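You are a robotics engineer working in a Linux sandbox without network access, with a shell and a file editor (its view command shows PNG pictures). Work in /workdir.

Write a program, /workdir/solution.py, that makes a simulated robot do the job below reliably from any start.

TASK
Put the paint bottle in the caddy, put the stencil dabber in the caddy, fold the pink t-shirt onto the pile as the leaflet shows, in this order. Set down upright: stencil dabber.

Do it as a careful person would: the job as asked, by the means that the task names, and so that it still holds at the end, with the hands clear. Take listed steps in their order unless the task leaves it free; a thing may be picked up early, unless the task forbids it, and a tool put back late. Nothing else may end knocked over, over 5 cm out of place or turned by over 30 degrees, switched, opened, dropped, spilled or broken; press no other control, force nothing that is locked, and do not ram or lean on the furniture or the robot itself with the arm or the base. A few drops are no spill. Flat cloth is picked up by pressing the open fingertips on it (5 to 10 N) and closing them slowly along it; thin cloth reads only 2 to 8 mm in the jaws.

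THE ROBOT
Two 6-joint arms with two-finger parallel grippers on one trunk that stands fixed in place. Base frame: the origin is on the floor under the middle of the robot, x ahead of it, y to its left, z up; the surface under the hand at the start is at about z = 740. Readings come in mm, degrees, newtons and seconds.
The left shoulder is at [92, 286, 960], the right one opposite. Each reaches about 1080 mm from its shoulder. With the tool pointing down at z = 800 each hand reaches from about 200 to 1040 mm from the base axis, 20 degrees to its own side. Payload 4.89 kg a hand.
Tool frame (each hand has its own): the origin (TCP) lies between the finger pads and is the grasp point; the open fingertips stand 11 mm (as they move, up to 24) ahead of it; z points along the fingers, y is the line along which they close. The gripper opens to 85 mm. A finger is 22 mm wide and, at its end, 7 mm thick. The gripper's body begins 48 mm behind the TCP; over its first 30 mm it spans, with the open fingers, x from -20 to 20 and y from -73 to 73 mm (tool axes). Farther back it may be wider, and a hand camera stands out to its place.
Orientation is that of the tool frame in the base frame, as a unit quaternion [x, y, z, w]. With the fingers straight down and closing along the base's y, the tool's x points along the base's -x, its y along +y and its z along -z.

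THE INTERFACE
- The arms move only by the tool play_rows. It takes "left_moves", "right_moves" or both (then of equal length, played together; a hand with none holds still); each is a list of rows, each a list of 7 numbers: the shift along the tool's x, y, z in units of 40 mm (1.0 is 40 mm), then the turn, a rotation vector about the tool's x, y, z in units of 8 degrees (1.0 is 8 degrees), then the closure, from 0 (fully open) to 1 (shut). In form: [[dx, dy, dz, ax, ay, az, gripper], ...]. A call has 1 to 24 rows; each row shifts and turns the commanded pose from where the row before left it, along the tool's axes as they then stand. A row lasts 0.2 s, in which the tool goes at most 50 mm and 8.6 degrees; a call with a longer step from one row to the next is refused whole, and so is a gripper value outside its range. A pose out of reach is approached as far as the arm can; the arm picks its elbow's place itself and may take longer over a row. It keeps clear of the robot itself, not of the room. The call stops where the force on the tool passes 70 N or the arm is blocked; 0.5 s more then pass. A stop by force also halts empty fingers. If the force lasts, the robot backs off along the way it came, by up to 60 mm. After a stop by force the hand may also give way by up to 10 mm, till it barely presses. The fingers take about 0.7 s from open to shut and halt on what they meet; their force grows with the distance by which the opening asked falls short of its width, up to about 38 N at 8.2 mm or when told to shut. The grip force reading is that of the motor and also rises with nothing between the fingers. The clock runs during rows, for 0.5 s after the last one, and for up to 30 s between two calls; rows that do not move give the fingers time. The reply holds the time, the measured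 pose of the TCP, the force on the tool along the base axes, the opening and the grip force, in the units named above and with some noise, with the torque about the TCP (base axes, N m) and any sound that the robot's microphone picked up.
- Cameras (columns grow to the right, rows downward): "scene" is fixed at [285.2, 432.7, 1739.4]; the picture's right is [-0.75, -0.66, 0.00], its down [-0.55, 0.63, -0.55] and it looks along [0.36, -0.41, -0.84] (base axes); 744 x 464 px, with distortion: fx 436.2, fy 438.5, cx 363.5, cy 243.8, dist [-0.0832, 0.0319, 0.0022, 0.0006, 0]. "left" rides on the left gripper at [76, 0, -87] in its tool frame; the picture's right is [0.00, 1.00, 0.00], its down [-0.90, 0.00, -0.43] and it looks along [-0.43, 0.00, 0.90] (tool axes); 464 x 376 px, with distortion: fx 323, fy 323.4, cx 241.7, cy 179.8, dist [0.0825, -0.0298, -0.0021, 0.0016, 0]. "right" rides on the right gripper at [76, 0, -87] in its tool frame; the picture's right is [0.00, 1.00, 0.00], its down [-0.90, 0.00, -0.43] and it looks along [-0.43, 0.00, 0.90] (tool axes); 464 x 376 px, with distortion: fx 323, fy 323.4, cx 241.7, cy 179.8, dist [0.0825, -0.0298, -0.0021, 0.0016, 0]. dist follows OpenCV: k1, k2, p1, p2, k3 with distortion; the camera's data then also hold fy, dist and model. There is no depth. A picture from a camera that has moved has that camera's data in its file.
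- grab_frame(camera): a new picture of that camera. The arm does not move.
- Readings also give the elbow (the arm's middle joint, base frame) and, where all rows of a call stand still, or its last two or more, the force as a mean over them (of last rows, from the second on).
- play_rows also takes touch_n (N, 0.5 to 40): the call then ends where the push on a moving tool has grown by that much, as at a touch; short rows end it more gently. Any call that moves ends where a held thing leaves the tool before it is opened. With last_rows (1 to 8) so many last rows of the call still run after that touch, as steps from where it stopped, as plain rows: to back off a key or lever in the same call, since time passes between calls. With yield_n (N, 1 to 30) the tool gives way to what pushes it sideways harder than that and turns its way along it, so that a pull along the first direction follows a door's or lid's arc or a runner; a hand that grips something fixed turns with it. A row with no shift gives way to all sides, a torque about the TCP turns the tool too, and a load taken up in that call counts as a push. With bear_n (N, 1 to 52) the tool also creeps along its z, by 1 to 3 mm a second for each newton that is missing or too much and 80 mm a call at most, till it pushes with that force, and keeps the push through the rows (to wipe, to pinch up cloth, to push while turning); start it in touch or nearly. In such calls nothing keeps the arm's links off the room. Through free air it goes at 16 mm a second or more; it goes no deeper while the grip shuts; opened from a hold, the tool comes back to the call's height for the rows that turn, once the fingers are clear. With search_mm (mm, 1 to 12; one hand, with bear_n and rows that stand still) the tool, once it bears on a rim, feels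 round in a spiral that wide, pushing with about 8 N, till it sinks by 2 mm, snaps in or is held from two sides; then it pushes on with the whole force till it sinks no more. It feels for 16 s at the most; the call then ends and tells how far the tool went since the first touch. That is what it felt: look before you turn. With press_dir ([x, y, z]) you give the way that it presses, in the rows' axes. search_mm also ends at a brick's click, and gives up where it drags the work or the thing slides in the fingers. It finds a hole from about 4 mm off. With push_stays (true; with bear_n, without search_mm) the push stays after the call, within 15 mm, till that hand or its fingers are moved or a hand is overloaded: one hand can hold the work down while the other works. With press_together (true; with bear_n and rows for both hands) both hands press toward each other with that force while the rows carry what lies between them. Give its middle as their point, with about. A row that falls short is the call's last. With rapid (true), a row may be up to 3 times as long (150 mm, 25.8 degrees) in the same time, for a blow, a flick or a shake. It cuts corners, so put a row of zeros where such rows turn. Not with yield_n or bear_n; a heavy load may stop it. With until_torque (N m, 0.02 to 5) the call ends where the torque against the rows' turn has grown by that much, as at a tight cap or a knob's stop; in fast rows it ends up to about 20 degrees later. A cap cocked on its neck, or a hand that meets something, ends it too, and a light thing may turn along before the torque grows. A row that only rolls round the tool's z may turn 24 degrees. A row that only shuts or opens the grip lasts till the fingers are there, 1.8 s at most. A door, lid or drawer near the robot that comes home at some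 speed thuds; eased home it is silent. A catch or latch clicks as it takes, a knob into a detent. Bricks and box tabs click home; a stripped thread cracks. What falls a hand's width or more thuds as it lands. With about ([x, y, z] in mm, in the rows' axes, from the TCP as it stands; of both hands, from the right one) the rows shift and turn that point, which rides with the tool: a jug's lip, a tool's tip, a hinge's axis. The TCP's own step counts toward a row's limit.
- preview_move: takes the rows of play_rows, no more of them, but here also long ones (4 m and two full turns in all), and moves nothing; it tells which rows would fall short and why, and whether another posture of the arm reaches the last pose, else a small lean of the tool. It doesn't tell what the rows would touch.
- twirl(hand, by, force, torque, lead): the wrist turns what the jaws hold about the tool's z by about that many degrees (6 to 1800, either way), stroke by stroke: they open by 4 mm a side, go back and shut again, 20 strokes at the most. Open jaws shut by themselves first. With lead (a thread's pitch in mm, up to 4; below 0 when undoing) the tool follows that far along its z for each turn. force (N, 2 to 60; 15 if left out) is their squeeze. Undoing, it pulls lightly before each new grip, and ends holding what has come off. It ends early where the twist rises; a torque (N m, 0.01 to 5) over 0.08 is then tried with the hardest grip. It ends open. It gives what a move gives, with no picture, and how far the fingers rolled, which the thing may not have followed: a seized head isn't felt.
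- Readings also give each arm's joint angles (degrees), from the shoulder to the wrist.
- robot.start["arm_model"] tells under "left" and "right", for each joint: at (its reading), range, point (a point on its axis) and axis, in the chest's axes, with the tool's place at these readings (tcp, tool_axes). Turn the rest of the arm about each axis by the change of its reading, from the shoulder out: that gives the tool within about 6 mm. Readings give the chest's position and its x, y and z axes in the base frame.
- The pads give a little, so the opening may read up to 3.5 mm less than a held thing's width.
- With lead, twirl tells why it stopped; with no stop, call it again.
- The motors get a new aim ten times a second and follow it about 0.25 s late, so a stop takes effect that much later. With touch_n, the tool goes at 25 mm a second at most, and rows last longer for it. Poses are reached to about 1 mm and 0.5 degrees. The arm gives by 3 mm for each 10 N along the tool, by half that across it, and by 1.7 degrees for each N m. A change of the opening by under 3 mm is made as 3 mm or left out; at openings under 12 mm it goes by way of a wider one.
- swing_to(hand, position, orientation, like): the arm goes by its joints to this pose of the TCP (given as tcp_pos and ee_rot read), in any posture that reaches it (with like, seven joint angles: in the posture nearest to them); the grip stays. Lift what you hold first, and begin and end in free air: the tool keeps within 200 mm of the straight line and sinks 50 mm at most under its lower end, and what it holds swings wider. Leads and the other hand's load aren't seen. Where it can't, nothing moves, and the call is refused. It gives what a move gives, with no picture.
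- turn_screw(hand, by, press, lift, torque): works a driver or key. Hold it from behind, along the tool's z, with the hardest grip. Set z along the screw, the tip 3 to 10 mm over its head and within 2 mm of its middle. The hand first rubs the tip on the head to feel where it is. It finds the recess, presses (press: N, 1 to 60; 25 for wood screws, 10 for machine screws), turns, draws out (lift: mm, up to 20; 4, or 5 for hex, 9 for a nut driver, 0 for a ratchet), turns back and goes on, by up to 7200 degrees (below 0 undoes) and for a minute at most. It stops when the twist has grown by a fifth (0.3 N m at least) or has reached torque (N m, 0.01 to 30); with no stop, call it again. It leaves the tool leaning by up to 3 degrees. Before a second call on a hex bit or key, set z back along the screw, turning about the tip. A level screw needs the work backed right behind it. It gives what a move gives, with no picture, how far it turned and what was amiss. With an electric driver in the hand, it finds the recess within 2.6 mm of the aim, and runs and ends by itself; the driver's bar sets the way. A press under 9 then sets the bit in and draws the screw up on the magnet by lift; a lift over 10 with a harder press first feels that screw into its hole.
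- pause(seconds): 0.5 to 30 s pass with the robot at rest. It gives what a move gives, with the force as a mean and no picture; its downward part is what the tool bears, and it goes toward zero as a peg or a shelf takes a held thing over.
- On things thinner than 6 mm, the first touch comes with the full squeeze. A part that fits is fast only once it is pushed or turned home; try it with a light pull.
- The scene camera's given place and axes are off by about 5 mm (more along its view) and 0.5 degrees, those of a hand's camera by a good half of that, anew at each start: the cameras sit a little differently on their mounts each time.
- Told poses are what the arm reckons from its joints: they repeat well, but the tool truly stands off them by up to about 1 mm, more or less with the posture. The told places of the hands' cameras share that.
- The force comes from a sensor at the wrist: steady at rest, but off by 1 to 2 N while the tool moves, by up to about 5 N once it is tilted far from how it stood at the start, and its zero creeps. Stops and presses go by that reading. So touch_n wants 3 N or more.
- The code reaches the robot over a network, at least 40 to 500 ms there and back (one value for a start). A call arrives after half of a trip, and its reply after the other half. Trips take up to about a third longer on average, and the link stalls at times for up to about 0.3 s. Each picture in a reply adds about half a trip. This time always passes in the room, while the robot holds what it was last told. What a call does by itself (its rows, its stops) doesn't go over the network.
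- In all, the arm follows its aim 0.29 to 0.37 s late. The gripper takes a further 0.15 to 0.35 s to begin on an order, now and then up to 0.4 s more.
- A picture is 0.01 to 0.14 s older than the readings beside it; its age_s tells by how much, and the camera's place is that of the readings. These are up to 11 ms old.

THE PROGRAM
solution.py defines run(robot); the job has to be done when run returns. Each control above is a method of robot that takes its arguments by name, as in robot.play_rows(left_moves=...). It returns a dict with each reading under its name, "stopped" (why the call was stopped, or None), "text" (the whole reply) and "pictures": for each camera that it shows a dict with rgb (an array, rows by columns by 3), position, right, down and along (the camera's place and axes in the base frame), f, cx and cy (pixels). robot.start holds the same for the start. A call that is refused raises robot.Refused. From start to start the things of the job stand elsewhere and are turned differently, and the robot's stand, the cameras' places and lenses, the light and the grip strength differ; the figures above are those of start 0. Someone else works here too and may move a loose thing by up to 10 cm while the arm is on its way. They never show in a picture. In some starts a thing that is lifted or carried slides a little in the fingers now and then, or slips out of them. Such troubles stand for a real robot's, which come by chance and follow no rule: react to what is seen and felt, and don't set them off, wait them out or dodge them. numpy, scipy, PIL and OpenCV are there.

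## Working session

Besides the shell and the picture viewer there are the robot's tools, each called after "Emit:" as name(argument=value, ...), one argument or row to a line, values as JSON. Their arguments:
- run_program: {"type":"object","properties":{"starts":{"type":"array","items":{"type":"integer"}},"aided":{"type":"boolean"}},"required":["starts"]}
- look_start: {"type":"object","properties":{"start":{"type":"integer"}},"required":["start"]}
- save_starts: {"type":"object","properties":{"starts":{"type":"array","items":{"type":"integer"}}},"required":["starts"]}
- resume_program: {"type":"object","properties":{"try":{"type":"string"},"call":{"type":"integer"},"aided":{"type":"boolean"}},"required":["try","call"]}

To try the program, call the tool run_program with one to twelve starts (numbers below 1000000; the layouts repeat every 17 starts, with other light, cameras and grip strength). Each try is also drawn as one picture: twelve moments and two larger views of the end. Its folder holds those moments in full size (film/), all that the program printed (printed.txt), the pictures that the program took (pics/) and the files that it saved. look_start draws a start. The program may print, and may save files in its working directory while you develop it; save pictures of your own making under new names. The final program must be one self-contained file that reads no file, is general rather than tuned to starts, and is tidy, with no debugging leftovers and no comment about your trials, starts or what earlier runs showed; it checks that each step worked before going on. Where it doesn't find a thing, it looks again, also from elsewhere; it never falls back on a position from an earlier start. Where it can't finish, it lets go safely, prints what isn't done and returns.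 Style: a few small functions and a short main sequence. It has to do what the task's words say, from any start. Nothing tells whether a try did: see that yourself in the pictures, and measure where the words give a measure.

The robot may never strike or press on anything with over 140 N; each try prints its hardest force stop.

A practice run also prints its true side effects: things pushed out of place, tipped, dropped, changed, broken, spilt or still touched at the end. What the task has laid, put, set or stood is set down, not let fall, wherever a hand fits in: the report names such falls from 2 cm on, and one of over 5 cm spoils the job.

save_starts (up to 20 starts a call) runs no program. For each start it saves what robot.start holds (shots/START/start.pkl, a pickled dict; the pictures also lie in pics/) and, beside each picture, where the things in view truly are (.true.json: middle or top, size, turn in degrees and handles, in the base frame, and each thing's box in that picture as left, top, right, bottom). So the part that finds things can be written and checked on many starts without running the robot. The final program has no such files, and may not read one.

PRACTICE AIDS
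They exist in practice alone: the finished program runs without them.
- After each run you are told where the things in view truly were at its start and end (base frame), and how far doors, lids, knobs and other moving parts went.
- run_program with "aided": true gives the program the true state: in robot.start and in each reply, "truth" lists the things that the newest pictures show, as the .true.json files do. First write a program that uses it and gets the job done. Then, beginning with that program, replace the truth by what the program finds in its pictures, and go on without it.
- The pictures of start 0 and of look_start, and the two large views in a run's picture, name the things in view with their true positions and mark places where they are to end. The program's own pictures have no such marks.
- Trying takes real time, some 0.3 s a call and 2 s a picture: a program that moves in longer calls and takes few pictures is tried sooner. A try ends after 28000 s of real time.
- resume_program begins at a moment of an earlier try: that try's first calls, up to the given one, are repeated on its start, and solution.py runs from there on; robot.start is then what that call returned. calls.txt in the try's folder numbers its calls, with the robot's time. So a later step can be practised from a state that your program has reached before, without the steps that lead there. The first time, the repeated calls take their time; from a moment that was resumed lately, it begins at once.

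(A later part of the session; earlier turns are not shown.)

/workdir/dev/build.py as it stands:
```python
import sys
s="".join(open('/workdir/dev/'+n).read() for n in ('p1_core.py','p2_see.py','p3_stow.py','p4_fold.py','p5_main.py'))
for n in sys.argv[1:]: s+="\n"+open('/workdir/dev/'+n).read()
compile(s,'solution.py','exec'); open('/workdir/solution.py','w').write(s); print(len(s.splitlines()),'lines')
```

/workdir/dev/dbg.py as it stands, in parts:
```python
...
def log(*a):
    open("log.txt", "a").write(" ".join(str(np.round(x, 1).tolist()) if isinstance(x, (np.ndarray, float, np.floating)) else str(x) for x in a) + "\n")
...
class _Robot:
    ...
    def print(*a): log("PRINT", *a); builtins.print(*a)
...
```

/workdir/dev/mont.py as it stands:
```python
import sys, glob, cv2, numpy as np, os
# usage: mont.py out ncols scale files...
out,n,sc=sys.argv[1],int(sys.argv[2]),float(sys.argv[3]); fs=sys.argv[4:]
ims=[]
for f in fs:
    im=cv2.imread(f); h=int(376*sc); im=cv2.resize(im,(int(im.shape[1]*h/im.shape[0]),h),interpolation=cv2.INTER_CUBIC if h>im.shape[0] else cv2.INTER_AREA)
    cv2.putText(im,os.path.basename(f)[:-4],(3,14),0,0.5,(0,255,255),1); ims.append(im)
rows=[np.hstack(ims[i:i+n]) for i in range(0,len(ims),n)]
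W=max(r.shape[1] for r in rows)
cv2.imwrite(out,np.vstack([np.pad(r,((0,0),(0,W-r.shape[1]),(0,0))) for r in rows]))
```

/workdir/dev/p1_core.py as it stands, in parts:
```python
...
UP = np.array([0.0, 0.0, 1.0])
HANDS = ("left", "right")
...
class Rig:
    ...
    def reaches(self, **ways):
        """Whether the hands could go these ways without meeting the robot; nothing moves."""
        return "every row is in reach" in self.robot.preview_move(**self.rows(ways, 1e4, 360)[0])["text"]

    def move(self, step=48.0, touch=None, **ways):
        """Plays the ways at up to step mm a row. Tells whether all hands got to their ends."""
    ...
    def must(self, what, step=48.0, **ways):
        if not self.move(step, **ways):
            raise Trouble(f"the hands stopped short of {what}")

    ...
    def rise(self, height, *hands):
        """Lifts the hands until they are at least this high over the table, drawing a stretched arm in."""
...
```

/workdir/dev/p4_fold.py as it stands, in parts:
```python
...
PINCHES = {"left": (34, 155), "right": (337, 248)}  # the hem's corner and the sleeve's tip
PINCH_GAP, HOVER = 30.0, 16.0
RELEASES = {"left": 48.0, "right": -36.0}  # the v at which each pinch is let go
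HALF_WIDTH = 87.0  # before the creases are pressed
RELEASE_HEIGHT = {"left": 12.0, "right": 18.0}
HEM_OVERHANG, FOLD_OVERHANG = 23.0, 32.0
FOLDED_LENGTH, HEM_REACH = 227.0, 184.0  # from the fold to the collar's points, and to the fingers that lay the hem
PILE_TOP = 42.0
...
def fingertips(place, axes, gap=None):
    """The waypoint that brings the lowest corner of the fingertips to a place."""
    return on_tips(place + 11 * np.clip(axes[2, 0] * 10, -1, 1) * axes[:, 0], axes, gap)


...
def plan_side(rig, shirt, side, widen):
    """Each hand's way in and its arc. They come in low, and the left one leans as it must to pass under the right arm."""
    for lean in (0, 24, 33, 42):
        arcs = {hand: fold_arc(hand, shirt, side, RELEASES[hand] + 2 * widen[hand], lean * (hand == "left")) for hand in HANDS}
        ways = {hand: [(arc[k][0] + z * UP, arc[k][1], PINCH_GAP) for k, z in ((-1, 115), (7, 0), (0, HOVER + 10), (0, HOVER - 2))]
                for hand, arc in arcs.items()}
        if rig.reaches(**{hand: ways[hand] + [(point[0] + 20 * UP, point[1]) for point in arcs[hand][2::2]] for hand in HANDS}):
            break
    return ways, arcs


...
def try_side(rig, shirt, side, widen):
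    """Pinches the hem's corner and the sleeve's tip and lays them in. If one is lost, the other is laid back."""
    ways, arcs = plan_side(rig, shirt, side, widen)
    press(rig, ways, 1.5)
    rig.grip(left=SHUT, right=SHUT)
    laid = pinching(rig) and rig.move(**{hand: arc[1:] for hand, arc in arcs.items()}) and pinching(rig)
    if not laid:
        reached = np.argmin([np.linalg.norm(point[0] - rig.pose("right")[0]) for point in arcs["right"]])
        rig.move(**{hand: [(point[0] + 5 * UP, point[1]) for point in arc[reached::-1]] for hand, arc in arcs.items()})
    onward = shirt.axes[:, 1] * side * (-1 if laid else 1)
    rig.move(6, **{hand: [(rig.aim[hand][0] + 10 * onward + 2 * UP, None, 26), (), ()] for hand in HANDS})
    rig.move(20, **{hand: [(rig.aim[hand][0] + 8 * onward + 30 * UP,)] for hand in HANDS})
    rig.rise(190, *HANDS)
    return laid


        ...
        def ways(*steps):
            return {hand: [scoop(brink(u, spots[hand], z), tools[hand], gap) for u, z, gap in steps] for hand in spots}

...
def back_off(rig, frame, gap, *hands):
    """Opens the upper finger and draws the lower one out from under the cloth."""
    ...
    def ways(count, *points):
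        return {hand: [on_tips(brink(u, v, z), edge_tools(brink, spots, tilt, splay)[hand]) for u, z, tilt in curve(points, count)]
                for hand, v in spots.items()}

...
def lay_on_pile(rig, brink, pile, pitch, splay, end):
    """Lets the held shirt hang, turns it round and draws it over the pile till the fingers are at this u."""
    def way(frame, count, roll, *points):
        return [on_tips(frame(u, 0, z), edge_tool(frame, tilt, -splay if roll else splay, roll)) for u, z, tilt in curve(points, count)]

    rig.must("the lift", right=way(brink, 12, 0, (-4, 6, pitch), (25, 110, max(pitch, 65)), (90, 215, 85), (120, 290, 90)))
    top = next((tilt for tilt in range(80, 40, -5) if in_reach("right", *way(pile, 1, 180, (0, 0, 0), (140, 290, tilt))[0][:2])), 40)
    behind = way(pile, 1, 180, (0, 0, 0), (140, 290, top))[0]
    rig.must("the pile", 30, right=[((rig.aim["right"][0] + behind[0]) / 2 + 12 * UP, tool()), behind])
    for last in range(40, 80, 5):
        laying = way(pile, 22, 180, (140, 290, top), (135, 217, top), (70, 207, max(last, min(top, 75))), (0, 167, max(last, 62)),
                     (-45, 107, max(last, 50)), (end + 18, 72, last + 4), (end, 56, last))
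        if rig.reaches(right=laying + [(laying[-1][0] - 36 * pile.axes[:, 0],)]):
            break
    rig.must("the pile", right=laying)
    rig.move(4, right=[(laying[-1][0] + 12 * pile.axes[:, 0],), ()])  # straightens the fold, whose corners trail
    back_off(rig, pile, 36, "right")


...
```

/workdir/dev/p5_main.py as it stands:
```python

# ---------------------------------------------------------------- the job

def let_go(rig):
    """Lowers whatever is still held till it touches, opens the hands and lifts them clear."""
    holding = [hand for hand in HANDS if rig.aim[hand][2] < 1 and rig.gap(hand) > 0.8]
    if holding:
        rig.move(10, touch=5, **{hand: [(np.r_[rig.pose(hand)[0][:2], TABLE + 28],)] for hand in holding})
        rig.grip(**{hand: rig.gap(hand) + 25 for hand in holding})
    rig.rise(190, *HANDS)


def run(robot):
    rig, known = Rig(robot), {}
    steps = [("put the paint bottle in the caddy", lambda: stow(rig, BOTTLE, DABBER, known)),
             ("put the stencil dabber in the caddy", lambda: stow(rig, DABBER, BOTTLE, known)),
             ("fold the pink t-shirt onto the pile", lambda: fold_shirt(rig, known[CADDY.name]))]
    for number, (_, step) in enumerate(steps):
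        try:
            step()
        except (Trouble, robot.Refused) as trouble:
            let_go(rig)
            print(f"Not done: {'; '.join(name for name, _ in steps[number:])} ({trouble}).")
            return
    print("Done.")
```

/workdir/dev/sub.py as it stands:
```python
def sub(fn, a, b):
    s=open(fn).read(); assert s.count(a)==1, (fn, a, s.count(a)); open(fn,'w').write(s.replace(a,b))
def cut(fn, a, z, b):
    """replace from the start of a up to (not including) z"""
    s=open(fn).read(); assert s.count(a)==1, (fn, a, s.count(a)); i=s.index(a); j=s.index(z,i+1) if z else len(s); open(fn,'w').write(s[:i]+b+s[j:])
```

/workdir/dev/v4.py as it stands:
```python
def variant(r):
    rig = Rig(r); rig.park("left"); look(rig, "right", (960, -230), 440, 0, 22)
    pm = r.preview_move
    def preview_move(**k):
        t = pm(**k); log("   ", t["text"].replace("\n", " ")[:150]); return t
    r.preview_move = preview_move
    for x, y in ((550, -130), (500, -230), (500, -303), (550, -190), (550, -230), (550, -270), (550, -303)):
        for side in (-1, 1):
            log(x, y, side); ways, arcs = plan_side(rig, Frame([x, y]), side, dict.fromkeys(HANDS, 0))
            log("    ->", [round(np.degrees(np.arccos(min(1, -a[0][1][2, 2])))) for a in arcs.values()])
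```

```bash
cd /workdir/dev; python3 - <<'EOF'
from sub import *
cut('p4_fold.py','        ways = {hand: [(arc[k][0] + z','        if rig.reaches','''        ways = {hand: [fingertips(shirt(u, side * (v - inward), z), arcs[hand][0][1], PINCH_GAP)
                       for inward, z in ((150, 130), (60, 60), (0, HOVER + 12), (0, HOVER))] for hand, (u, v) in PINCHES.items()}
''')
sub('p4_fold.py','''    rig.move(20, **{hand: [(rig.aim[hand][0] + 8 * onward + 30 * UP,)] for hand in HANDS})
    rig.rise(190, *HANDS)
''','''    rig.move(20, **{hand: [(rig.aim[hand][0] + 8 * onward + 30 * UP,)] for hand in HANDS})
    rig.move(**{hand: way[:1] for hand, way in ways.items()})
''')
sub('v4.py','''log("   ", t["text"].replace("\\n", " ")[:150])''','''log("   ", t["text"].replace("\\n", " ").replace("the arm would meet the other arm", "meet")[:70])''')
sub('v4.py','for side in (-1, 1):','for side in (-1,):')
EOF
python3 build.py dbg.py v4.py
```

```text
1107 lines
```

Emit:
run_program(
  starts=[15],
  aided=true,
)

```text
start 15: the program ran to its end; ended at 7 s after 15 calls; force stops 0; side effects: none; picture: runs/035_start15/film.png
truly, at the start (base frame, mm): paint bottle middle [683.0, 88.0, 782.0], turned 102.0 degrees; caddy top [881.0, 116.0, 744.0], turned -57.0 degrees; stencil dabber middle [548.0, 73.0, 768.0], turned 51.0 degrees; pink t-shirt middle [776.0, -230.0, 742.0], its own corners (two of the hem, then the upper outer ends) [[544.0, -397.0, 742.0], [545.0, -64.0, 742.0], [891.0, 22.0, 743.0], [891.0, -483.0, 743.0]], the middle of its top edge [979.0, -230.0, 742.0], 100% lying open; caddy middle [881.0, 116.0, 757.0], turned -57.0 degrees
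truly, at the end (base frame, mm): paint bottle middle [683.0, 88.0, 782.0], turned 102.0 degrees; caddy top [881.0, 116.0, 744.0], turned -57.0 degrees; stencil dabber middle [548.0, 73.0, 768.0], turned 51.0 degrees; pink t-shirt middle [776.0, -230.0, 742.0], its own corners (two of the hem, then the upper outer ends) [[544.0, -397.0, 742.0], [545.0, -64.0, 742.0], [891.0, 22.0, 743.0], [891.0, -483.0, 743.0]], the middle of its top edge [979.0, -230.0, 742.0], 100% lying open; leaflet middle [1134.0, -242.0, 873.0], turned -87.0 degrees
```

```bash
cd /workdir; grep -v "  arc" runs/035_start15/log.txt | sed 's/every row is in reach.*/ok/; s/would fall short//' | tr '\n' ' ' | sed 's/ 5[05]0 -/\n&/g' | tr -s ' ' | cut -c1-400
```

```text
550 -130 -1 ok -> [0, 0]
 500 -230 -1 ok -> [12, 0]
 500 -303 -1 ok -> [33, 0]
 550 -190 -1 ok -> [9, 0]
 550 -230 -1 ok -> [21, 0]
 550 -270 -1 left hand : row 1, 2, 3, 4, 5 (row 1: meet; short by 6 left hand : row 1, 2, 3, 4, 5 (row 1: meet; short by 6 ok -> [33, 0]
 550 -303 -1 left hand : row 9, 10, 11 (row 9: joint 3 at its end ( left hand : row 9, 10, 11 (row 9: joint 3 at its end ( left hand : row 9, 10, 11 (row 9: joint 3 at its end ( left hand : row 9, 10, 11 (row 9: joint 3 at its end ( -> [45, 0] 
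```

```bash
cd /workdir; python3 dev/mont.py /tmp/m.png 8 0.9 runs/032_start5/p*.png runs/032_start5/e*.png runs/032_start14/e*.png runs/032_start9/e*.png; python3 -c "
import cv2; i=cv2.imread('runs/032_start5/film.png'); print(i.shape); a=cv2.imread('/tmp/m.png'); print(a.shape)"; grep -e back_off -e tilt runs/032_start5/log.txt | cut -c1-150
```

```text
(1000, 1280, 3)
(676, 2336, 3)
[back_off] c187 t=367 real=698 | l [718, -71, 780] F=1.9 gap=4.2 | r [718, -211, 783] F=0.9 gap=4.6
  tilt 120.0
[back_off] c223 t=456 real=1002 | l [420, 380, 1060] F=-0.3 gap=85.1 | r [682, -646, 811] F=-1.3 gap=4.2
  tilt 140.0
```

View /tmp/m.png

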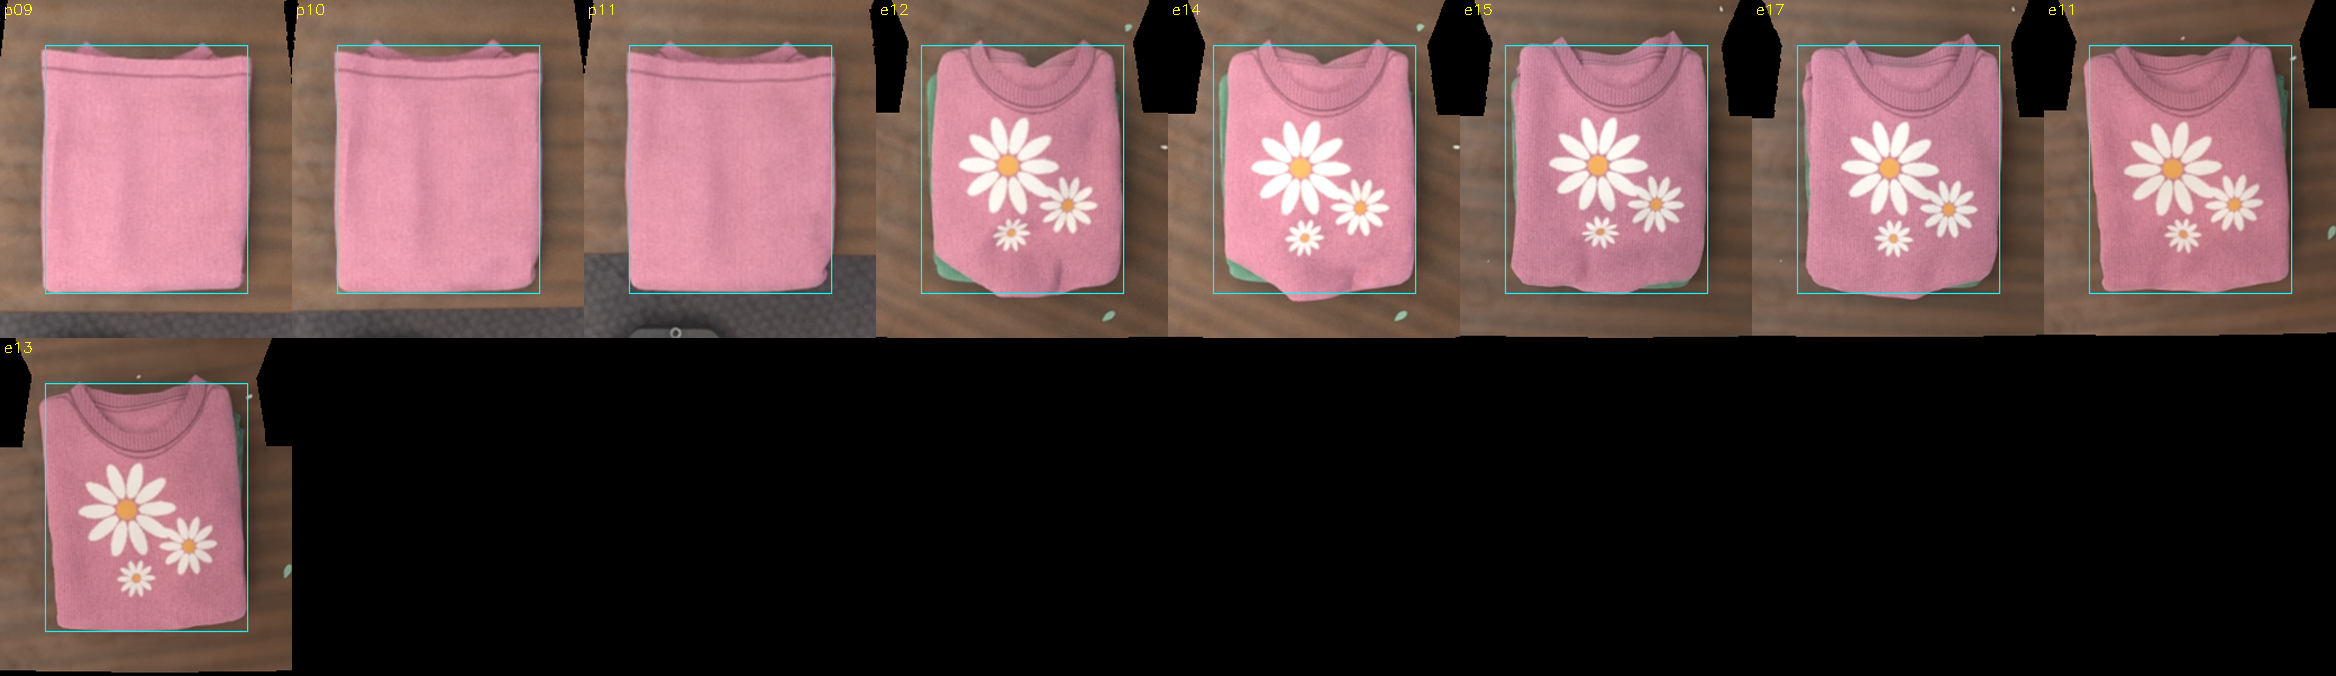

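```bash
cd /workdir/dev; python3 - <<'EOF'
from sub import *
cut('p4_fold.py','                     (-45, 107, max(last, 50))','    back_off(rig, pile, 36','''                     (-52, 122, max(last, 50)), (end + 8, 94, last + 4)) + way(pile, 6, 180, (end + 8, 94, last + 4), (end + 12, 56, last))
        if rig.reaches(right=laying + [(laying[-1][0] - 36 * pile.axes[:, 0],)]):
            break
    rig.must("the pile", right=laying)
''')
sub('p4_fold.py','way(pile, 22, 180','way(pile, 18, 180')
sub('p4_fold.py','{"left": 48.0, "right": -36.0}','{"left": 53.0, "right": -31.0}')
sub('p4_fold.py','HALF_WIDTH = 87.0','HALF_WIDTH = 89.5')
sub('p4_fold.py','227.0, 184.0','223.0, 188.0')
EOF
sed -n '/^def lay_on_pile/,/^def smooth/p' p4_fold.py; python3 build.py dbg.py
```

```text
def lay_on_pile(rig, brink, pile, pitch, splay, end):
    """Lets the held shirt hang, turns it round and draws it over the pile till the fingers are at this u."""
    def way(frame, count, roll, *points):
        return [on_tips(frame(u, 0, z), edge_tool(frame, tilt, -splay if roll else splay, roll)) for u, z, tilt in curve(points, count)]

    rig.must("the lift", right=way(brink, 12, 0, (-4, 6, pitch), (25, 110, max(pitch, 65)), (90, 215, 85), (120, 290, 90)))
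    top = next((tilt for tilt in range(80, 40, -5) if in_reach("right", *way(pile, 1, 180, (0, 0, 0), (140, 290, tilt))[0][:2])), 40)
    behind = way(pile, 1, 180, (0, 0, 0), (140, 290, top))[0]
    rig.must("the pile", 30, right=[((rig.aim["right"][0] + behind[0]) / 2 + 12 * UP, tool()), behind])
    for last in range(40, 80, 5):
        laying = way(pile, 18, 180, (140, 290, top), (135, 217, top), (70, 207, max(last, min(top, 75))), (0, 167, max(last, 62)),
                     (-52, 122, max(last, 50)), (end + 8, 94, last + 4)) + way(pile, 6, 180, (end + 8, 94, last + 4), (end + 12, 56, last))
        if rig.reaches(right=laying + [(laying[-1][0] - 36 * pile.axes[:, 0],)]):
            break
    rig.must("the pile", right=laying)
    back_off(rig, pile, 36, "right")


def smooth(rig, pile):
1095 lines
```

Emit:
run_program(
  starts=[15,5,2,4,8,11,12,14],
  aided=true,
)

```text
start 15: the program ran to its end; ended at 428 s after 241 calls; force stops 0; side effects: none; picture: runs/036_start15/film.png
truly, at the start (base frame, mm): paint bottle middle [683.0, 88.0, 782.0], turned 102.0 degrees; caddy top [881.0, 116.0, 744.0], turned -57.0 degrees; stencil dabber middle [548.0, 73.0, 768.0], turned 51.0 degrees; pink t-shirt middle [776.0, -230.0, 742.0], its own corners (two of the hem, then the upper outer ends) [[544.0, -397.0, 742.0], [545.0, -64.0, 742.0], [891.0, 22.0, 743.0], [891.0, -483.0, 743.0]], the middle of its top edge [979.0, -230.0, 742.0], 100% lying open; caddy middle [881.0, 116.0, 757.0], turned -57.0 degrees
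truly, at the end (base frame, mm): paint bottle middle [908.0, 133.0, 786.0], turned 111.0 degrees; caddy top [881.0, 116.0, 744.0], turned -57.0 degrees; stencil dabber middle [855.0, 100.0, 772.0], turned 64.0 degrees; pink t-shirt middle [880.0, -710.0, 768.0], its own corners (two of the hem, then the upper outer ends) [[844.0, -636.0, 741.0], [809.0, -703.0, 783.0], [908.0, -664.0, 745.0], [901.0, -770.0, 766.0]], the middle of its top edge [915.0, -726.0, 741.0], 18% lying open; folded green t-shirt middle [707.0, -673.0, 771.0], turned -105.0 degrees; folded green t-shirt middle [711.0, -685.0, 750.0], turned -107.0 degrees
Not done: fold the pink t-shirt onto the pile (the rows must be a list of 1 to 24 entries).

start 5: the program ran to its end; ended at 492 s after 240 calls; force stops 0; side effects: none; picture: runs/036_start5/film.png
truly, at the start (base frame, mm): paint bottle middle [565.0, 165.0, 782.0], turned -171.0 degrees; caddy top [704.0, 136.0, 744.0], turned 44.0 degrees; stencil dabber middle [630.0, -24.0, 768.0], turned -109.0 degrees; pink t-shirt middle [776.0, -230.0, 742.0], its own corners (two of the hem, then the upper outer ends) [[544.0, -397.0, 742.0], [545.0, -64.0, 742.0], [891.0, 22.0, 743.0], [891.0, -483.0, 743.0]], the middle of its top edge [979.0, -230.0, 742.0], 100% lying open; caddy middle [704.0, 136.0, 757.0], turned 44.0 degrees; folded green t-shirt middle [760.0, -617.0, 771.0], turned -69.0 degrees
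truly, at the end (base frame, mm): paint bottle middle [681.0, 158.0, 786.0], turned 175.0 degrees; caddy top [704.0, 136.0, 744.0], turned 44.0 degrees; stencil dabber middle [724.0, 114.0, 772.0], turned -95.0 degrees; pink t-shirt middle [914.0, -558.0, 768.0], its own corners (two of the hem, then the upper outer ends) [[852.0, -546.0, 742.0], [880.0, -650.0, 754.0], [924.0, -504.0, 750.0], [958.0, -595.0, 778.0]], the middle of its top edge [926.0, -561.0, 742.0], 16% lying open; folded green t-shirt middle [753.0, -620.0, 771.0], turned -69.0 degrees; folded green t-shirt middle [761.0, -624.0, 750.0], turned -72.0 degrees; leaflet middle [1166.0, -305.0, 873.0], turned -88.0 degrees
Not done: fold the pink t-shirt onto the pile (the rows must be a list of 1 to 24 entries).

start 2: the program ran to its end; ended at 386 s after 232 calls; force stops 0; side effects: none; picture: runs/036_start2/film.png
truly, at the start (base frame, mm): paint bottle middle [561.0, 17.0, 782.0], turned -84.0 degrees; caddy top [627.0, 177.0, 744.0], turned 94.0 degrees; stencil dabber middle [796.0, 16.0, 768.0], turned -172.0 degrees; pink t-shirt middle [775.0, -293.0, 742.0], its own corners (two of the hem, then the upper outer ends) [[551.0, -469.0, 742.0], [537.0, -137.0, 742.0], [879.0, -36.0, 743.0], [901.0, -540.0, 743.0]], the middle of its top edge [978.0, -284.0, 742.0], 100% lying open; caddy middle [627.0, 177.0, 757.0], turned 94.0 degrees
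truly, at the end (base frame, mm): paint bottle middle [595.0, 174.0, 786.0], turned -70.0 degrees; caddy top [627.0, 177.0, 744.0], turned 94.0 degrees; stencil dabber middle [656.0, 180.0, 772.0], turned -165.0 degrees; pink t-shirt middle [846.0, -634.0, 772.0], its own corners (two of the hem, then the upper outer ends) [[820.0, -604.0, 742.0], [808.0, -665.0, 758.0], [881.0, -592.0, 764.0], [888.0, -674.0, 770.0]], the middle of its top edge [859.0, -626.0, 741.0], 16% lying open; folded green t-shirt middle [686.0, -672.0, 771.0], turned -76.0 degrees; folded green t-shirt middle [693.0, -673.0, 750.0], turned -80.0 degrees; caddy middle [627.0, 177.0, 757.0], turned 94.0 degrees; leaflet middle [1109.0, -327.0, 873.0], turned -91.0 degrees
Not done: fold the pink t-shirt onto the pile (the rows must be a list of 1 to 24 entries).

start 4: the program ran to its end; ended at 446 s after 233 calls; force stops 0; side effects: none; picture: runs/036_start4/film.png
truly, at the start (base frame, mm): paint bottle middle [767.0, 329.0, 782.0], turned -85.0 degrees; caddy top [941.0, 263.0, 744.0], turned -100.0 degrees; stencil dabber middle [645.0, 145.0, 768.0], turned 91.0 degrees; pink t-shirt middle [810.0, -83.0, 742.0], its own corners (two of the hem, then the upper outer ends) [[573.0, -242.0, 742.0], [585.0, 91.0, 742.0], [934.0, 165.0, 743.0], [916.0, -340.0, 743.0]], the middle of its top edge [1013.0, -90.0, 742.0], 100% lying open; caddy middle [941.0, 263.0, 757.0], turned -100.0 degrees
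truly, at the end (base frame, mm): paint bottle middle [969.0, 256.0, 786.0], turned -88.0 degrees; stencil dabber middle [909.0, 267.0, 772.0], turned 106.0 degrees; pink t-shirt middle [953.0, -573.0, 771.0], its own corners (two of the hem, then the upper outer ends) [[914.0, -513.0, 752.0], [872.0, -582.0, 783.0], [982.0, -518.0, 757.0], [991.0, -631.0, 764.0]], the middle of its top edge [966.0, -580.0, 742.0], 16% lying open; folded green t-shirt middle [788.0, -534.0, 771.0], turned -103.0 degrees; folded green t-shirt middle [792.0, -546.0, 750.0], turned -106.0 degrees; masking tape middle [1250.0, -700.0, 752.0], turned -55.0 degrees; leaflet middle [1189.0, -259.0, 873.0], turned -101.0 degrees
Not done: fold the pink t-shirt onto the pile (the rows must be a list of 1 to 24 entries).

start 8: the program ran to its end; ended at 390 s after 231 calls; force stops 0; side effects: none; picture: runs/036_start8/film.png
truly, at the start (base frame, mm): paint bottle middle [735.0, 200.0, 782.0], turned -16.0 degrees; caddy top [854.0, 248.0, 744.0], turned -109.0 degrees; stencil dabber middle [746.0, 131.0, 768.0], turned 115.0 degrees; pink t-shirt middle [850.0, -121.0, 742.0], its own corners (two of the hem, then the upper outer ends) [[608.0, -271.0, 742.0], [630.0, 61.0, 742.0], [982.0, 123.0, 743.0], [947.0, -380.0, 743.0]], the middle of its top edge [1052.0, -134.0, 742.0], 100% lying open; caddy middle [854.0, 248.0, 757.0], turned -109.0 degrees
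truly, at the end (base frame, mm): paint bottle middle [881.0, 237.0, 786.0], turned -64.0 degrees; caddy top [854.0, 248.0, 744.0], turned -109.0 degrees; stencil dabber middle [824.0, 258.0, 772.0], turned -148.0 degrees; pink t-shirt middle [957.0, -535.0, 771.0], its own corners (two of the hem, then the upper outer ends) [[903.0, -503.0, 741.0], [935.0, -563.0, 741.0], [926.0, -495.0, 761.0], [1002.0, -582.0, 760.0]], the middle of its top edge [976.0, -534.0, 742.0], 14% lying open; folded green t-shirt middle [802.0, -583.0, 771.0], turned -72.0 degrees; folded green t-shirt middle [811.0, -585.0, 750.0], turned -75.0 degrees; leaflet middle [1200.0, -247.0, 873.0], turned -93.0 degrees; masking tape middle [1250.0, -750.0, 752.0], turned -55.0 degrees
Not done: fold the pink t-shirt onto the pile (the rows must be a list of 1 to 24 entries).

start 11: the program ran to its end; ended at 350 s after 218 calls; force stops 1, the hardest at 83 N; side effects: none; picture: runs/036_start11/film.png
truly, at the start (base frame, mm): paint bottle middle [556.0, 208.0, 782.0], turned -26.0 degrees; caddy top [812.0, 269.0, 744.0], turned 0.0 degrees; stencil dabber middle [709.0, 233.0, 768.0], turned 176.0 degrees; pink t-shirt middle [798.0, -126.0, 742.0], its own corners (two of the hem, then the upper outer ends) [[565.0, -291.0, 742.0], [568.0, 42.0, 742.0], [915.0, 125.0, 743.0], [911.0, -380.0, 743.0]], the middle of its top edge [1001.0, -128.0, 742.0], 100% lying open; caddy middle [812.0, 269.0, 757.0], turned 0.0 degrees
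truly, at the end (base frame, mm): paint bottle middle [813.0, 301.0, 786.0], turned -10.0 degrees; caddy top [812.0, 269.0, 744.0], turned 0.0 degrees; stencil dabber middle [812.0, 238.0, 772.0], turned 162.0 degrees; pink t-shirt middle [822.0, -481.0, 771.0], its own corners (two of the hem, then the upper outer ends) [[767.0, -424.0, 741.0], [797.0, -526.0, 741.0], [796.0, -439.0, 769.0], [847.0, -529.0, 757.0]], the middle of its top edge [846.0, -489.0, 742.0], 16% lying open; folded green t-shirt middle [662.0, -528.0, 771.0], turned -74.0 degrees; folded green t-shirt middle [674.0, -528.0, 750.0], turned -77.0 degrees
Not done: fold the pink t-shirt onto the pile (the rows must be a list of 1 to 24 entries).

start 12: the program ran to its end; ended at 474 s after 244 calls; force stops 0; side effects: none; picture: runs/036_start12/film.png
truly, at the start (base frame, mm): paint bottle middle [727.0, 120.0, 782.0], turned 29.0 degrees; caddy top [929.0, 136.0, 744.0], turned -121.0 degrees; stencil dabber middle [638.0, 185.0, 768.0], turned 38.0 degrees; pink t-shirt middle [807.0, -239.0, 742.0], its own corners (two of the hem, then the upper outer ends) [[565.0, -390.0, 742.0], [587.0, -57.0, 742.0], [938.0, 6.0, 743.0], [905.0, -498.0, 743.0]], the middle of its top edge [1009.0, -252.0, 742.0], 100% lying open
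truly, at the end (base frame, mm): paint bottle middle [953.0, 120.0, 786.0], turned 46.0 degrees; caddy top [929.0, 136.0, 744.0], turned -121.0 degrees; stencil dabber middle [902.0, 153.0, 772.0], turned 42.0 degrees; pink t-shirt middle [908.0, -727.0, 771.0], its own corners (two of the hem, then the upper outer ends) [[878.0, -679.0, 751.0], [855.0, -744.0, 759.0], [949.0, -674.0, 754.0], [923.0, -790.0, 758.0]], the middle of its top edge [934.0, -741.0, 746.0], 15% lying open; folded green t-shirt middle [754.0, -678.0, 771.0], turned -108.0 degrees; folded green t-shirt middle [755.0, -686.0, 750.0], turned -111.0 degrees; masking tape middle [1250.0, -850.0, 752.0], turned -55.0 degrees
Not done: fold the pink t-shirt onto the pile (the rows must be a list of 1 to 24 entries).

start 14: the program ran to its end; ended at 485 s after 258 calls; force stops 0; side effects: none; picture: runs/036_start14/film.png
truly, at the start (base frame, mm): paint bottle middle [590.0, 193.0, 782.0], turned 23.0 degrees; caddy top [786.0, 160.0, 744.0], turned -80.0 degrees; stencil dabber middle [590.0, 97.0, 768.0], turned -157.0 degrees; pink t-shirt middle [775.0, -248.0, 742.0], its own corners (two of the hem, then the upper outer ends) [[544.0, -416.0, 742.0], [543.0, -83.0, 742.0], [889.0, 5.0, 743.0], [891.0, -500.0, 743.0]], the middle of its top edge [978.0, -247.0, 742.0], 100% lying open; caddy middle [786.0, 160.0, 757.0], turned -80.0 degrees
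truly, at the end (base frame, mm): paint bottle middle [818.0, 167.0, 786.0], turned 99.0 degrees; caddy top [786.0, 160.0, 744.0], turned -80.0 degrees; stencil dabber middle [755.0, 157.0, 772.0], turned -146.0 degrees; pink t-shirt middle [902.0, -680.0, 773.0], its own corners (two of the hem, then the upper outer ends) [[864.0, -650.0, 745.0], [859.0, -698.0, 754.0], [927.0, -621.0, 763.0], [933.0, -730.0, 762.0]], the middle of its top edge [925.0, -684.0, 742.0], 16% lying open; folded green t-shirt middle [744.0, -682.0, 771.0], turned -88.0 degrees; folded green t-shirt middle [748.0, -690.0, 750.0], turned -91.0 degrees; masking tape middle [1200.0, -850.0, 752.0], turned -55.0 degrees
Not done: fold the pink t-shirt onto the pile (the rows must be a list of 1 to 24 entries).
```

```bash
cd /workdir; dev/S 036 0.8
```

```text
== 11
  !! call 172 stopped in row 9 (left hand): the force on the tool passed its limit at 83 N (the readings are from after the stop); the commanded pose is now the measured one ['stops so far: 1,the hardest at 83 N','stoppe
[take_end (42,3) hang 22] c173 gaps 36.3 3.5
[take_end (42,3) hang 30] c211 gaps 85.0 5.9
PRINT Not done: fold the pink t-shirt onto the pile (the rows must be a list of 1 to 24 entries).
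  cloth [470.8,-101.6] -0.6 size 220.5 205.3 own [[213,-42,5],[222,22,2],[112,-47,16],[106,67,6],[198,13,1]] top 41
== 12
[take_end (42,3) hang 20] c194 gaps 4.0 4.0
[take_end (42,3) hang 29] c237 gaps 85.2 4.8
PRINT Not done: fold the pink t-shirt onto the pile (the rows must be a list of 1 to 24 entries).
  cloth [520.4,-133.5] -1.0 size 218.0 189.0 own [[214,-29,4],[213,32,4],[116,-59,13],[118,60,10],[207,5,2]] top 29
== 14
[take_end (42,3) hang 20] c213 gaps 4.5 3.8
[take_end (42,3) hang 31] c251 gaps 85.1 4.8
PRINT Not done: fold the pink t-shirt onto the pile (the rows must be a list of 1 to 24 entries).
  cloth [469.7,-136.9] 0.2 size 221.9 192.1 own [[212,-33,5],[210,30,4],[117,-58,17],[120,61,11],[210,6,2]] top 31
== 15
[take_end (42,3) hang 20] c196 gaps 4.4 3.7
[take_end (42,3) hang 32] c234 gaps 85.1 4.4
PRINT Not done: fold the pink t-shirt onto the pile (the rows must be a list of 1 to 24 entries).
  cloth [468.0,-133.2] -0.2 size 220.7 192.6 own [[213,-30,5],[212,39,6],[118,-48,16],[125,60,9],[210,-6,2]] top 31
== 2
[take_end (42,3) hang 24] c186 gaps 4.3 4.3
[take_end (42,3) hang 29] c225 gaps 85.0 4.3
PRINT Not done: fold the pink t-shirt onto the pile (the rows must be a list of 1 to 24 entries).
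  cloth [469.9,-134.0] 0.1 size 218.4 190.3 own [[216,-28,2],[212,31,5],[119,-53,14],[113,49,11],[208,-4,2]] top 31
== 4
[take_end (42,3) hang 21] c186 gaps 4.4 4.4
[take_end (42,3) hang 30] c226 gaps 85.2 4.4
PRINT Not done: fold the pink t-shirt onto the pile (the rows must be a list of 1 to 24 entries).
  cloth [519.2,-114.7] 2.1 size 221.3 193.1 own [[204,-28,4],[211,29,4],[111,-59,16],[124,56,8],[210,2,2]] top 32
== 5
[take_end (42,3) hang 20] c193 gaps 4.6 4.6
[take_end (42,3) hang 28] c233 gaps 85.1 4.6
PRINT Not done: fold the pink t-shirt onto the pile (the rows must be a list of 1 to 24 entries).
  cloth [471.8,-142.0] -0.6 size 219.0 188.8 own [[211,-28,5],[210,29,5],[119,-49,16],[119,58,10],[208,1,2]] top 33
== 8
[take_end (42,3) hang 21] c182 gaps 4.0 4.8
[take_end (42,3) hang 30] c224 gaps 84.8 6.0
PRINT Not done: fold the pink t-shirt onto the pile (the rows must be a list of 1 to 24 entries).
  cloth [520.5,-114.8] 1.3 size 220.0 190.2 own [[207,-26,5],[211,25,4],[110,-61,16],[121,59,8],[209,0,2]] top 31ls: cannot access '/workdir/runs/036_start*/r[0-9]*.png': No such file or directory
Traceback (most recent call last):
  File "/workdir/dev/mont.py", line 9, in <module>
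    W=max(r.shape[1] for r in rows)
ValueError: max() iterable argument is empty
```

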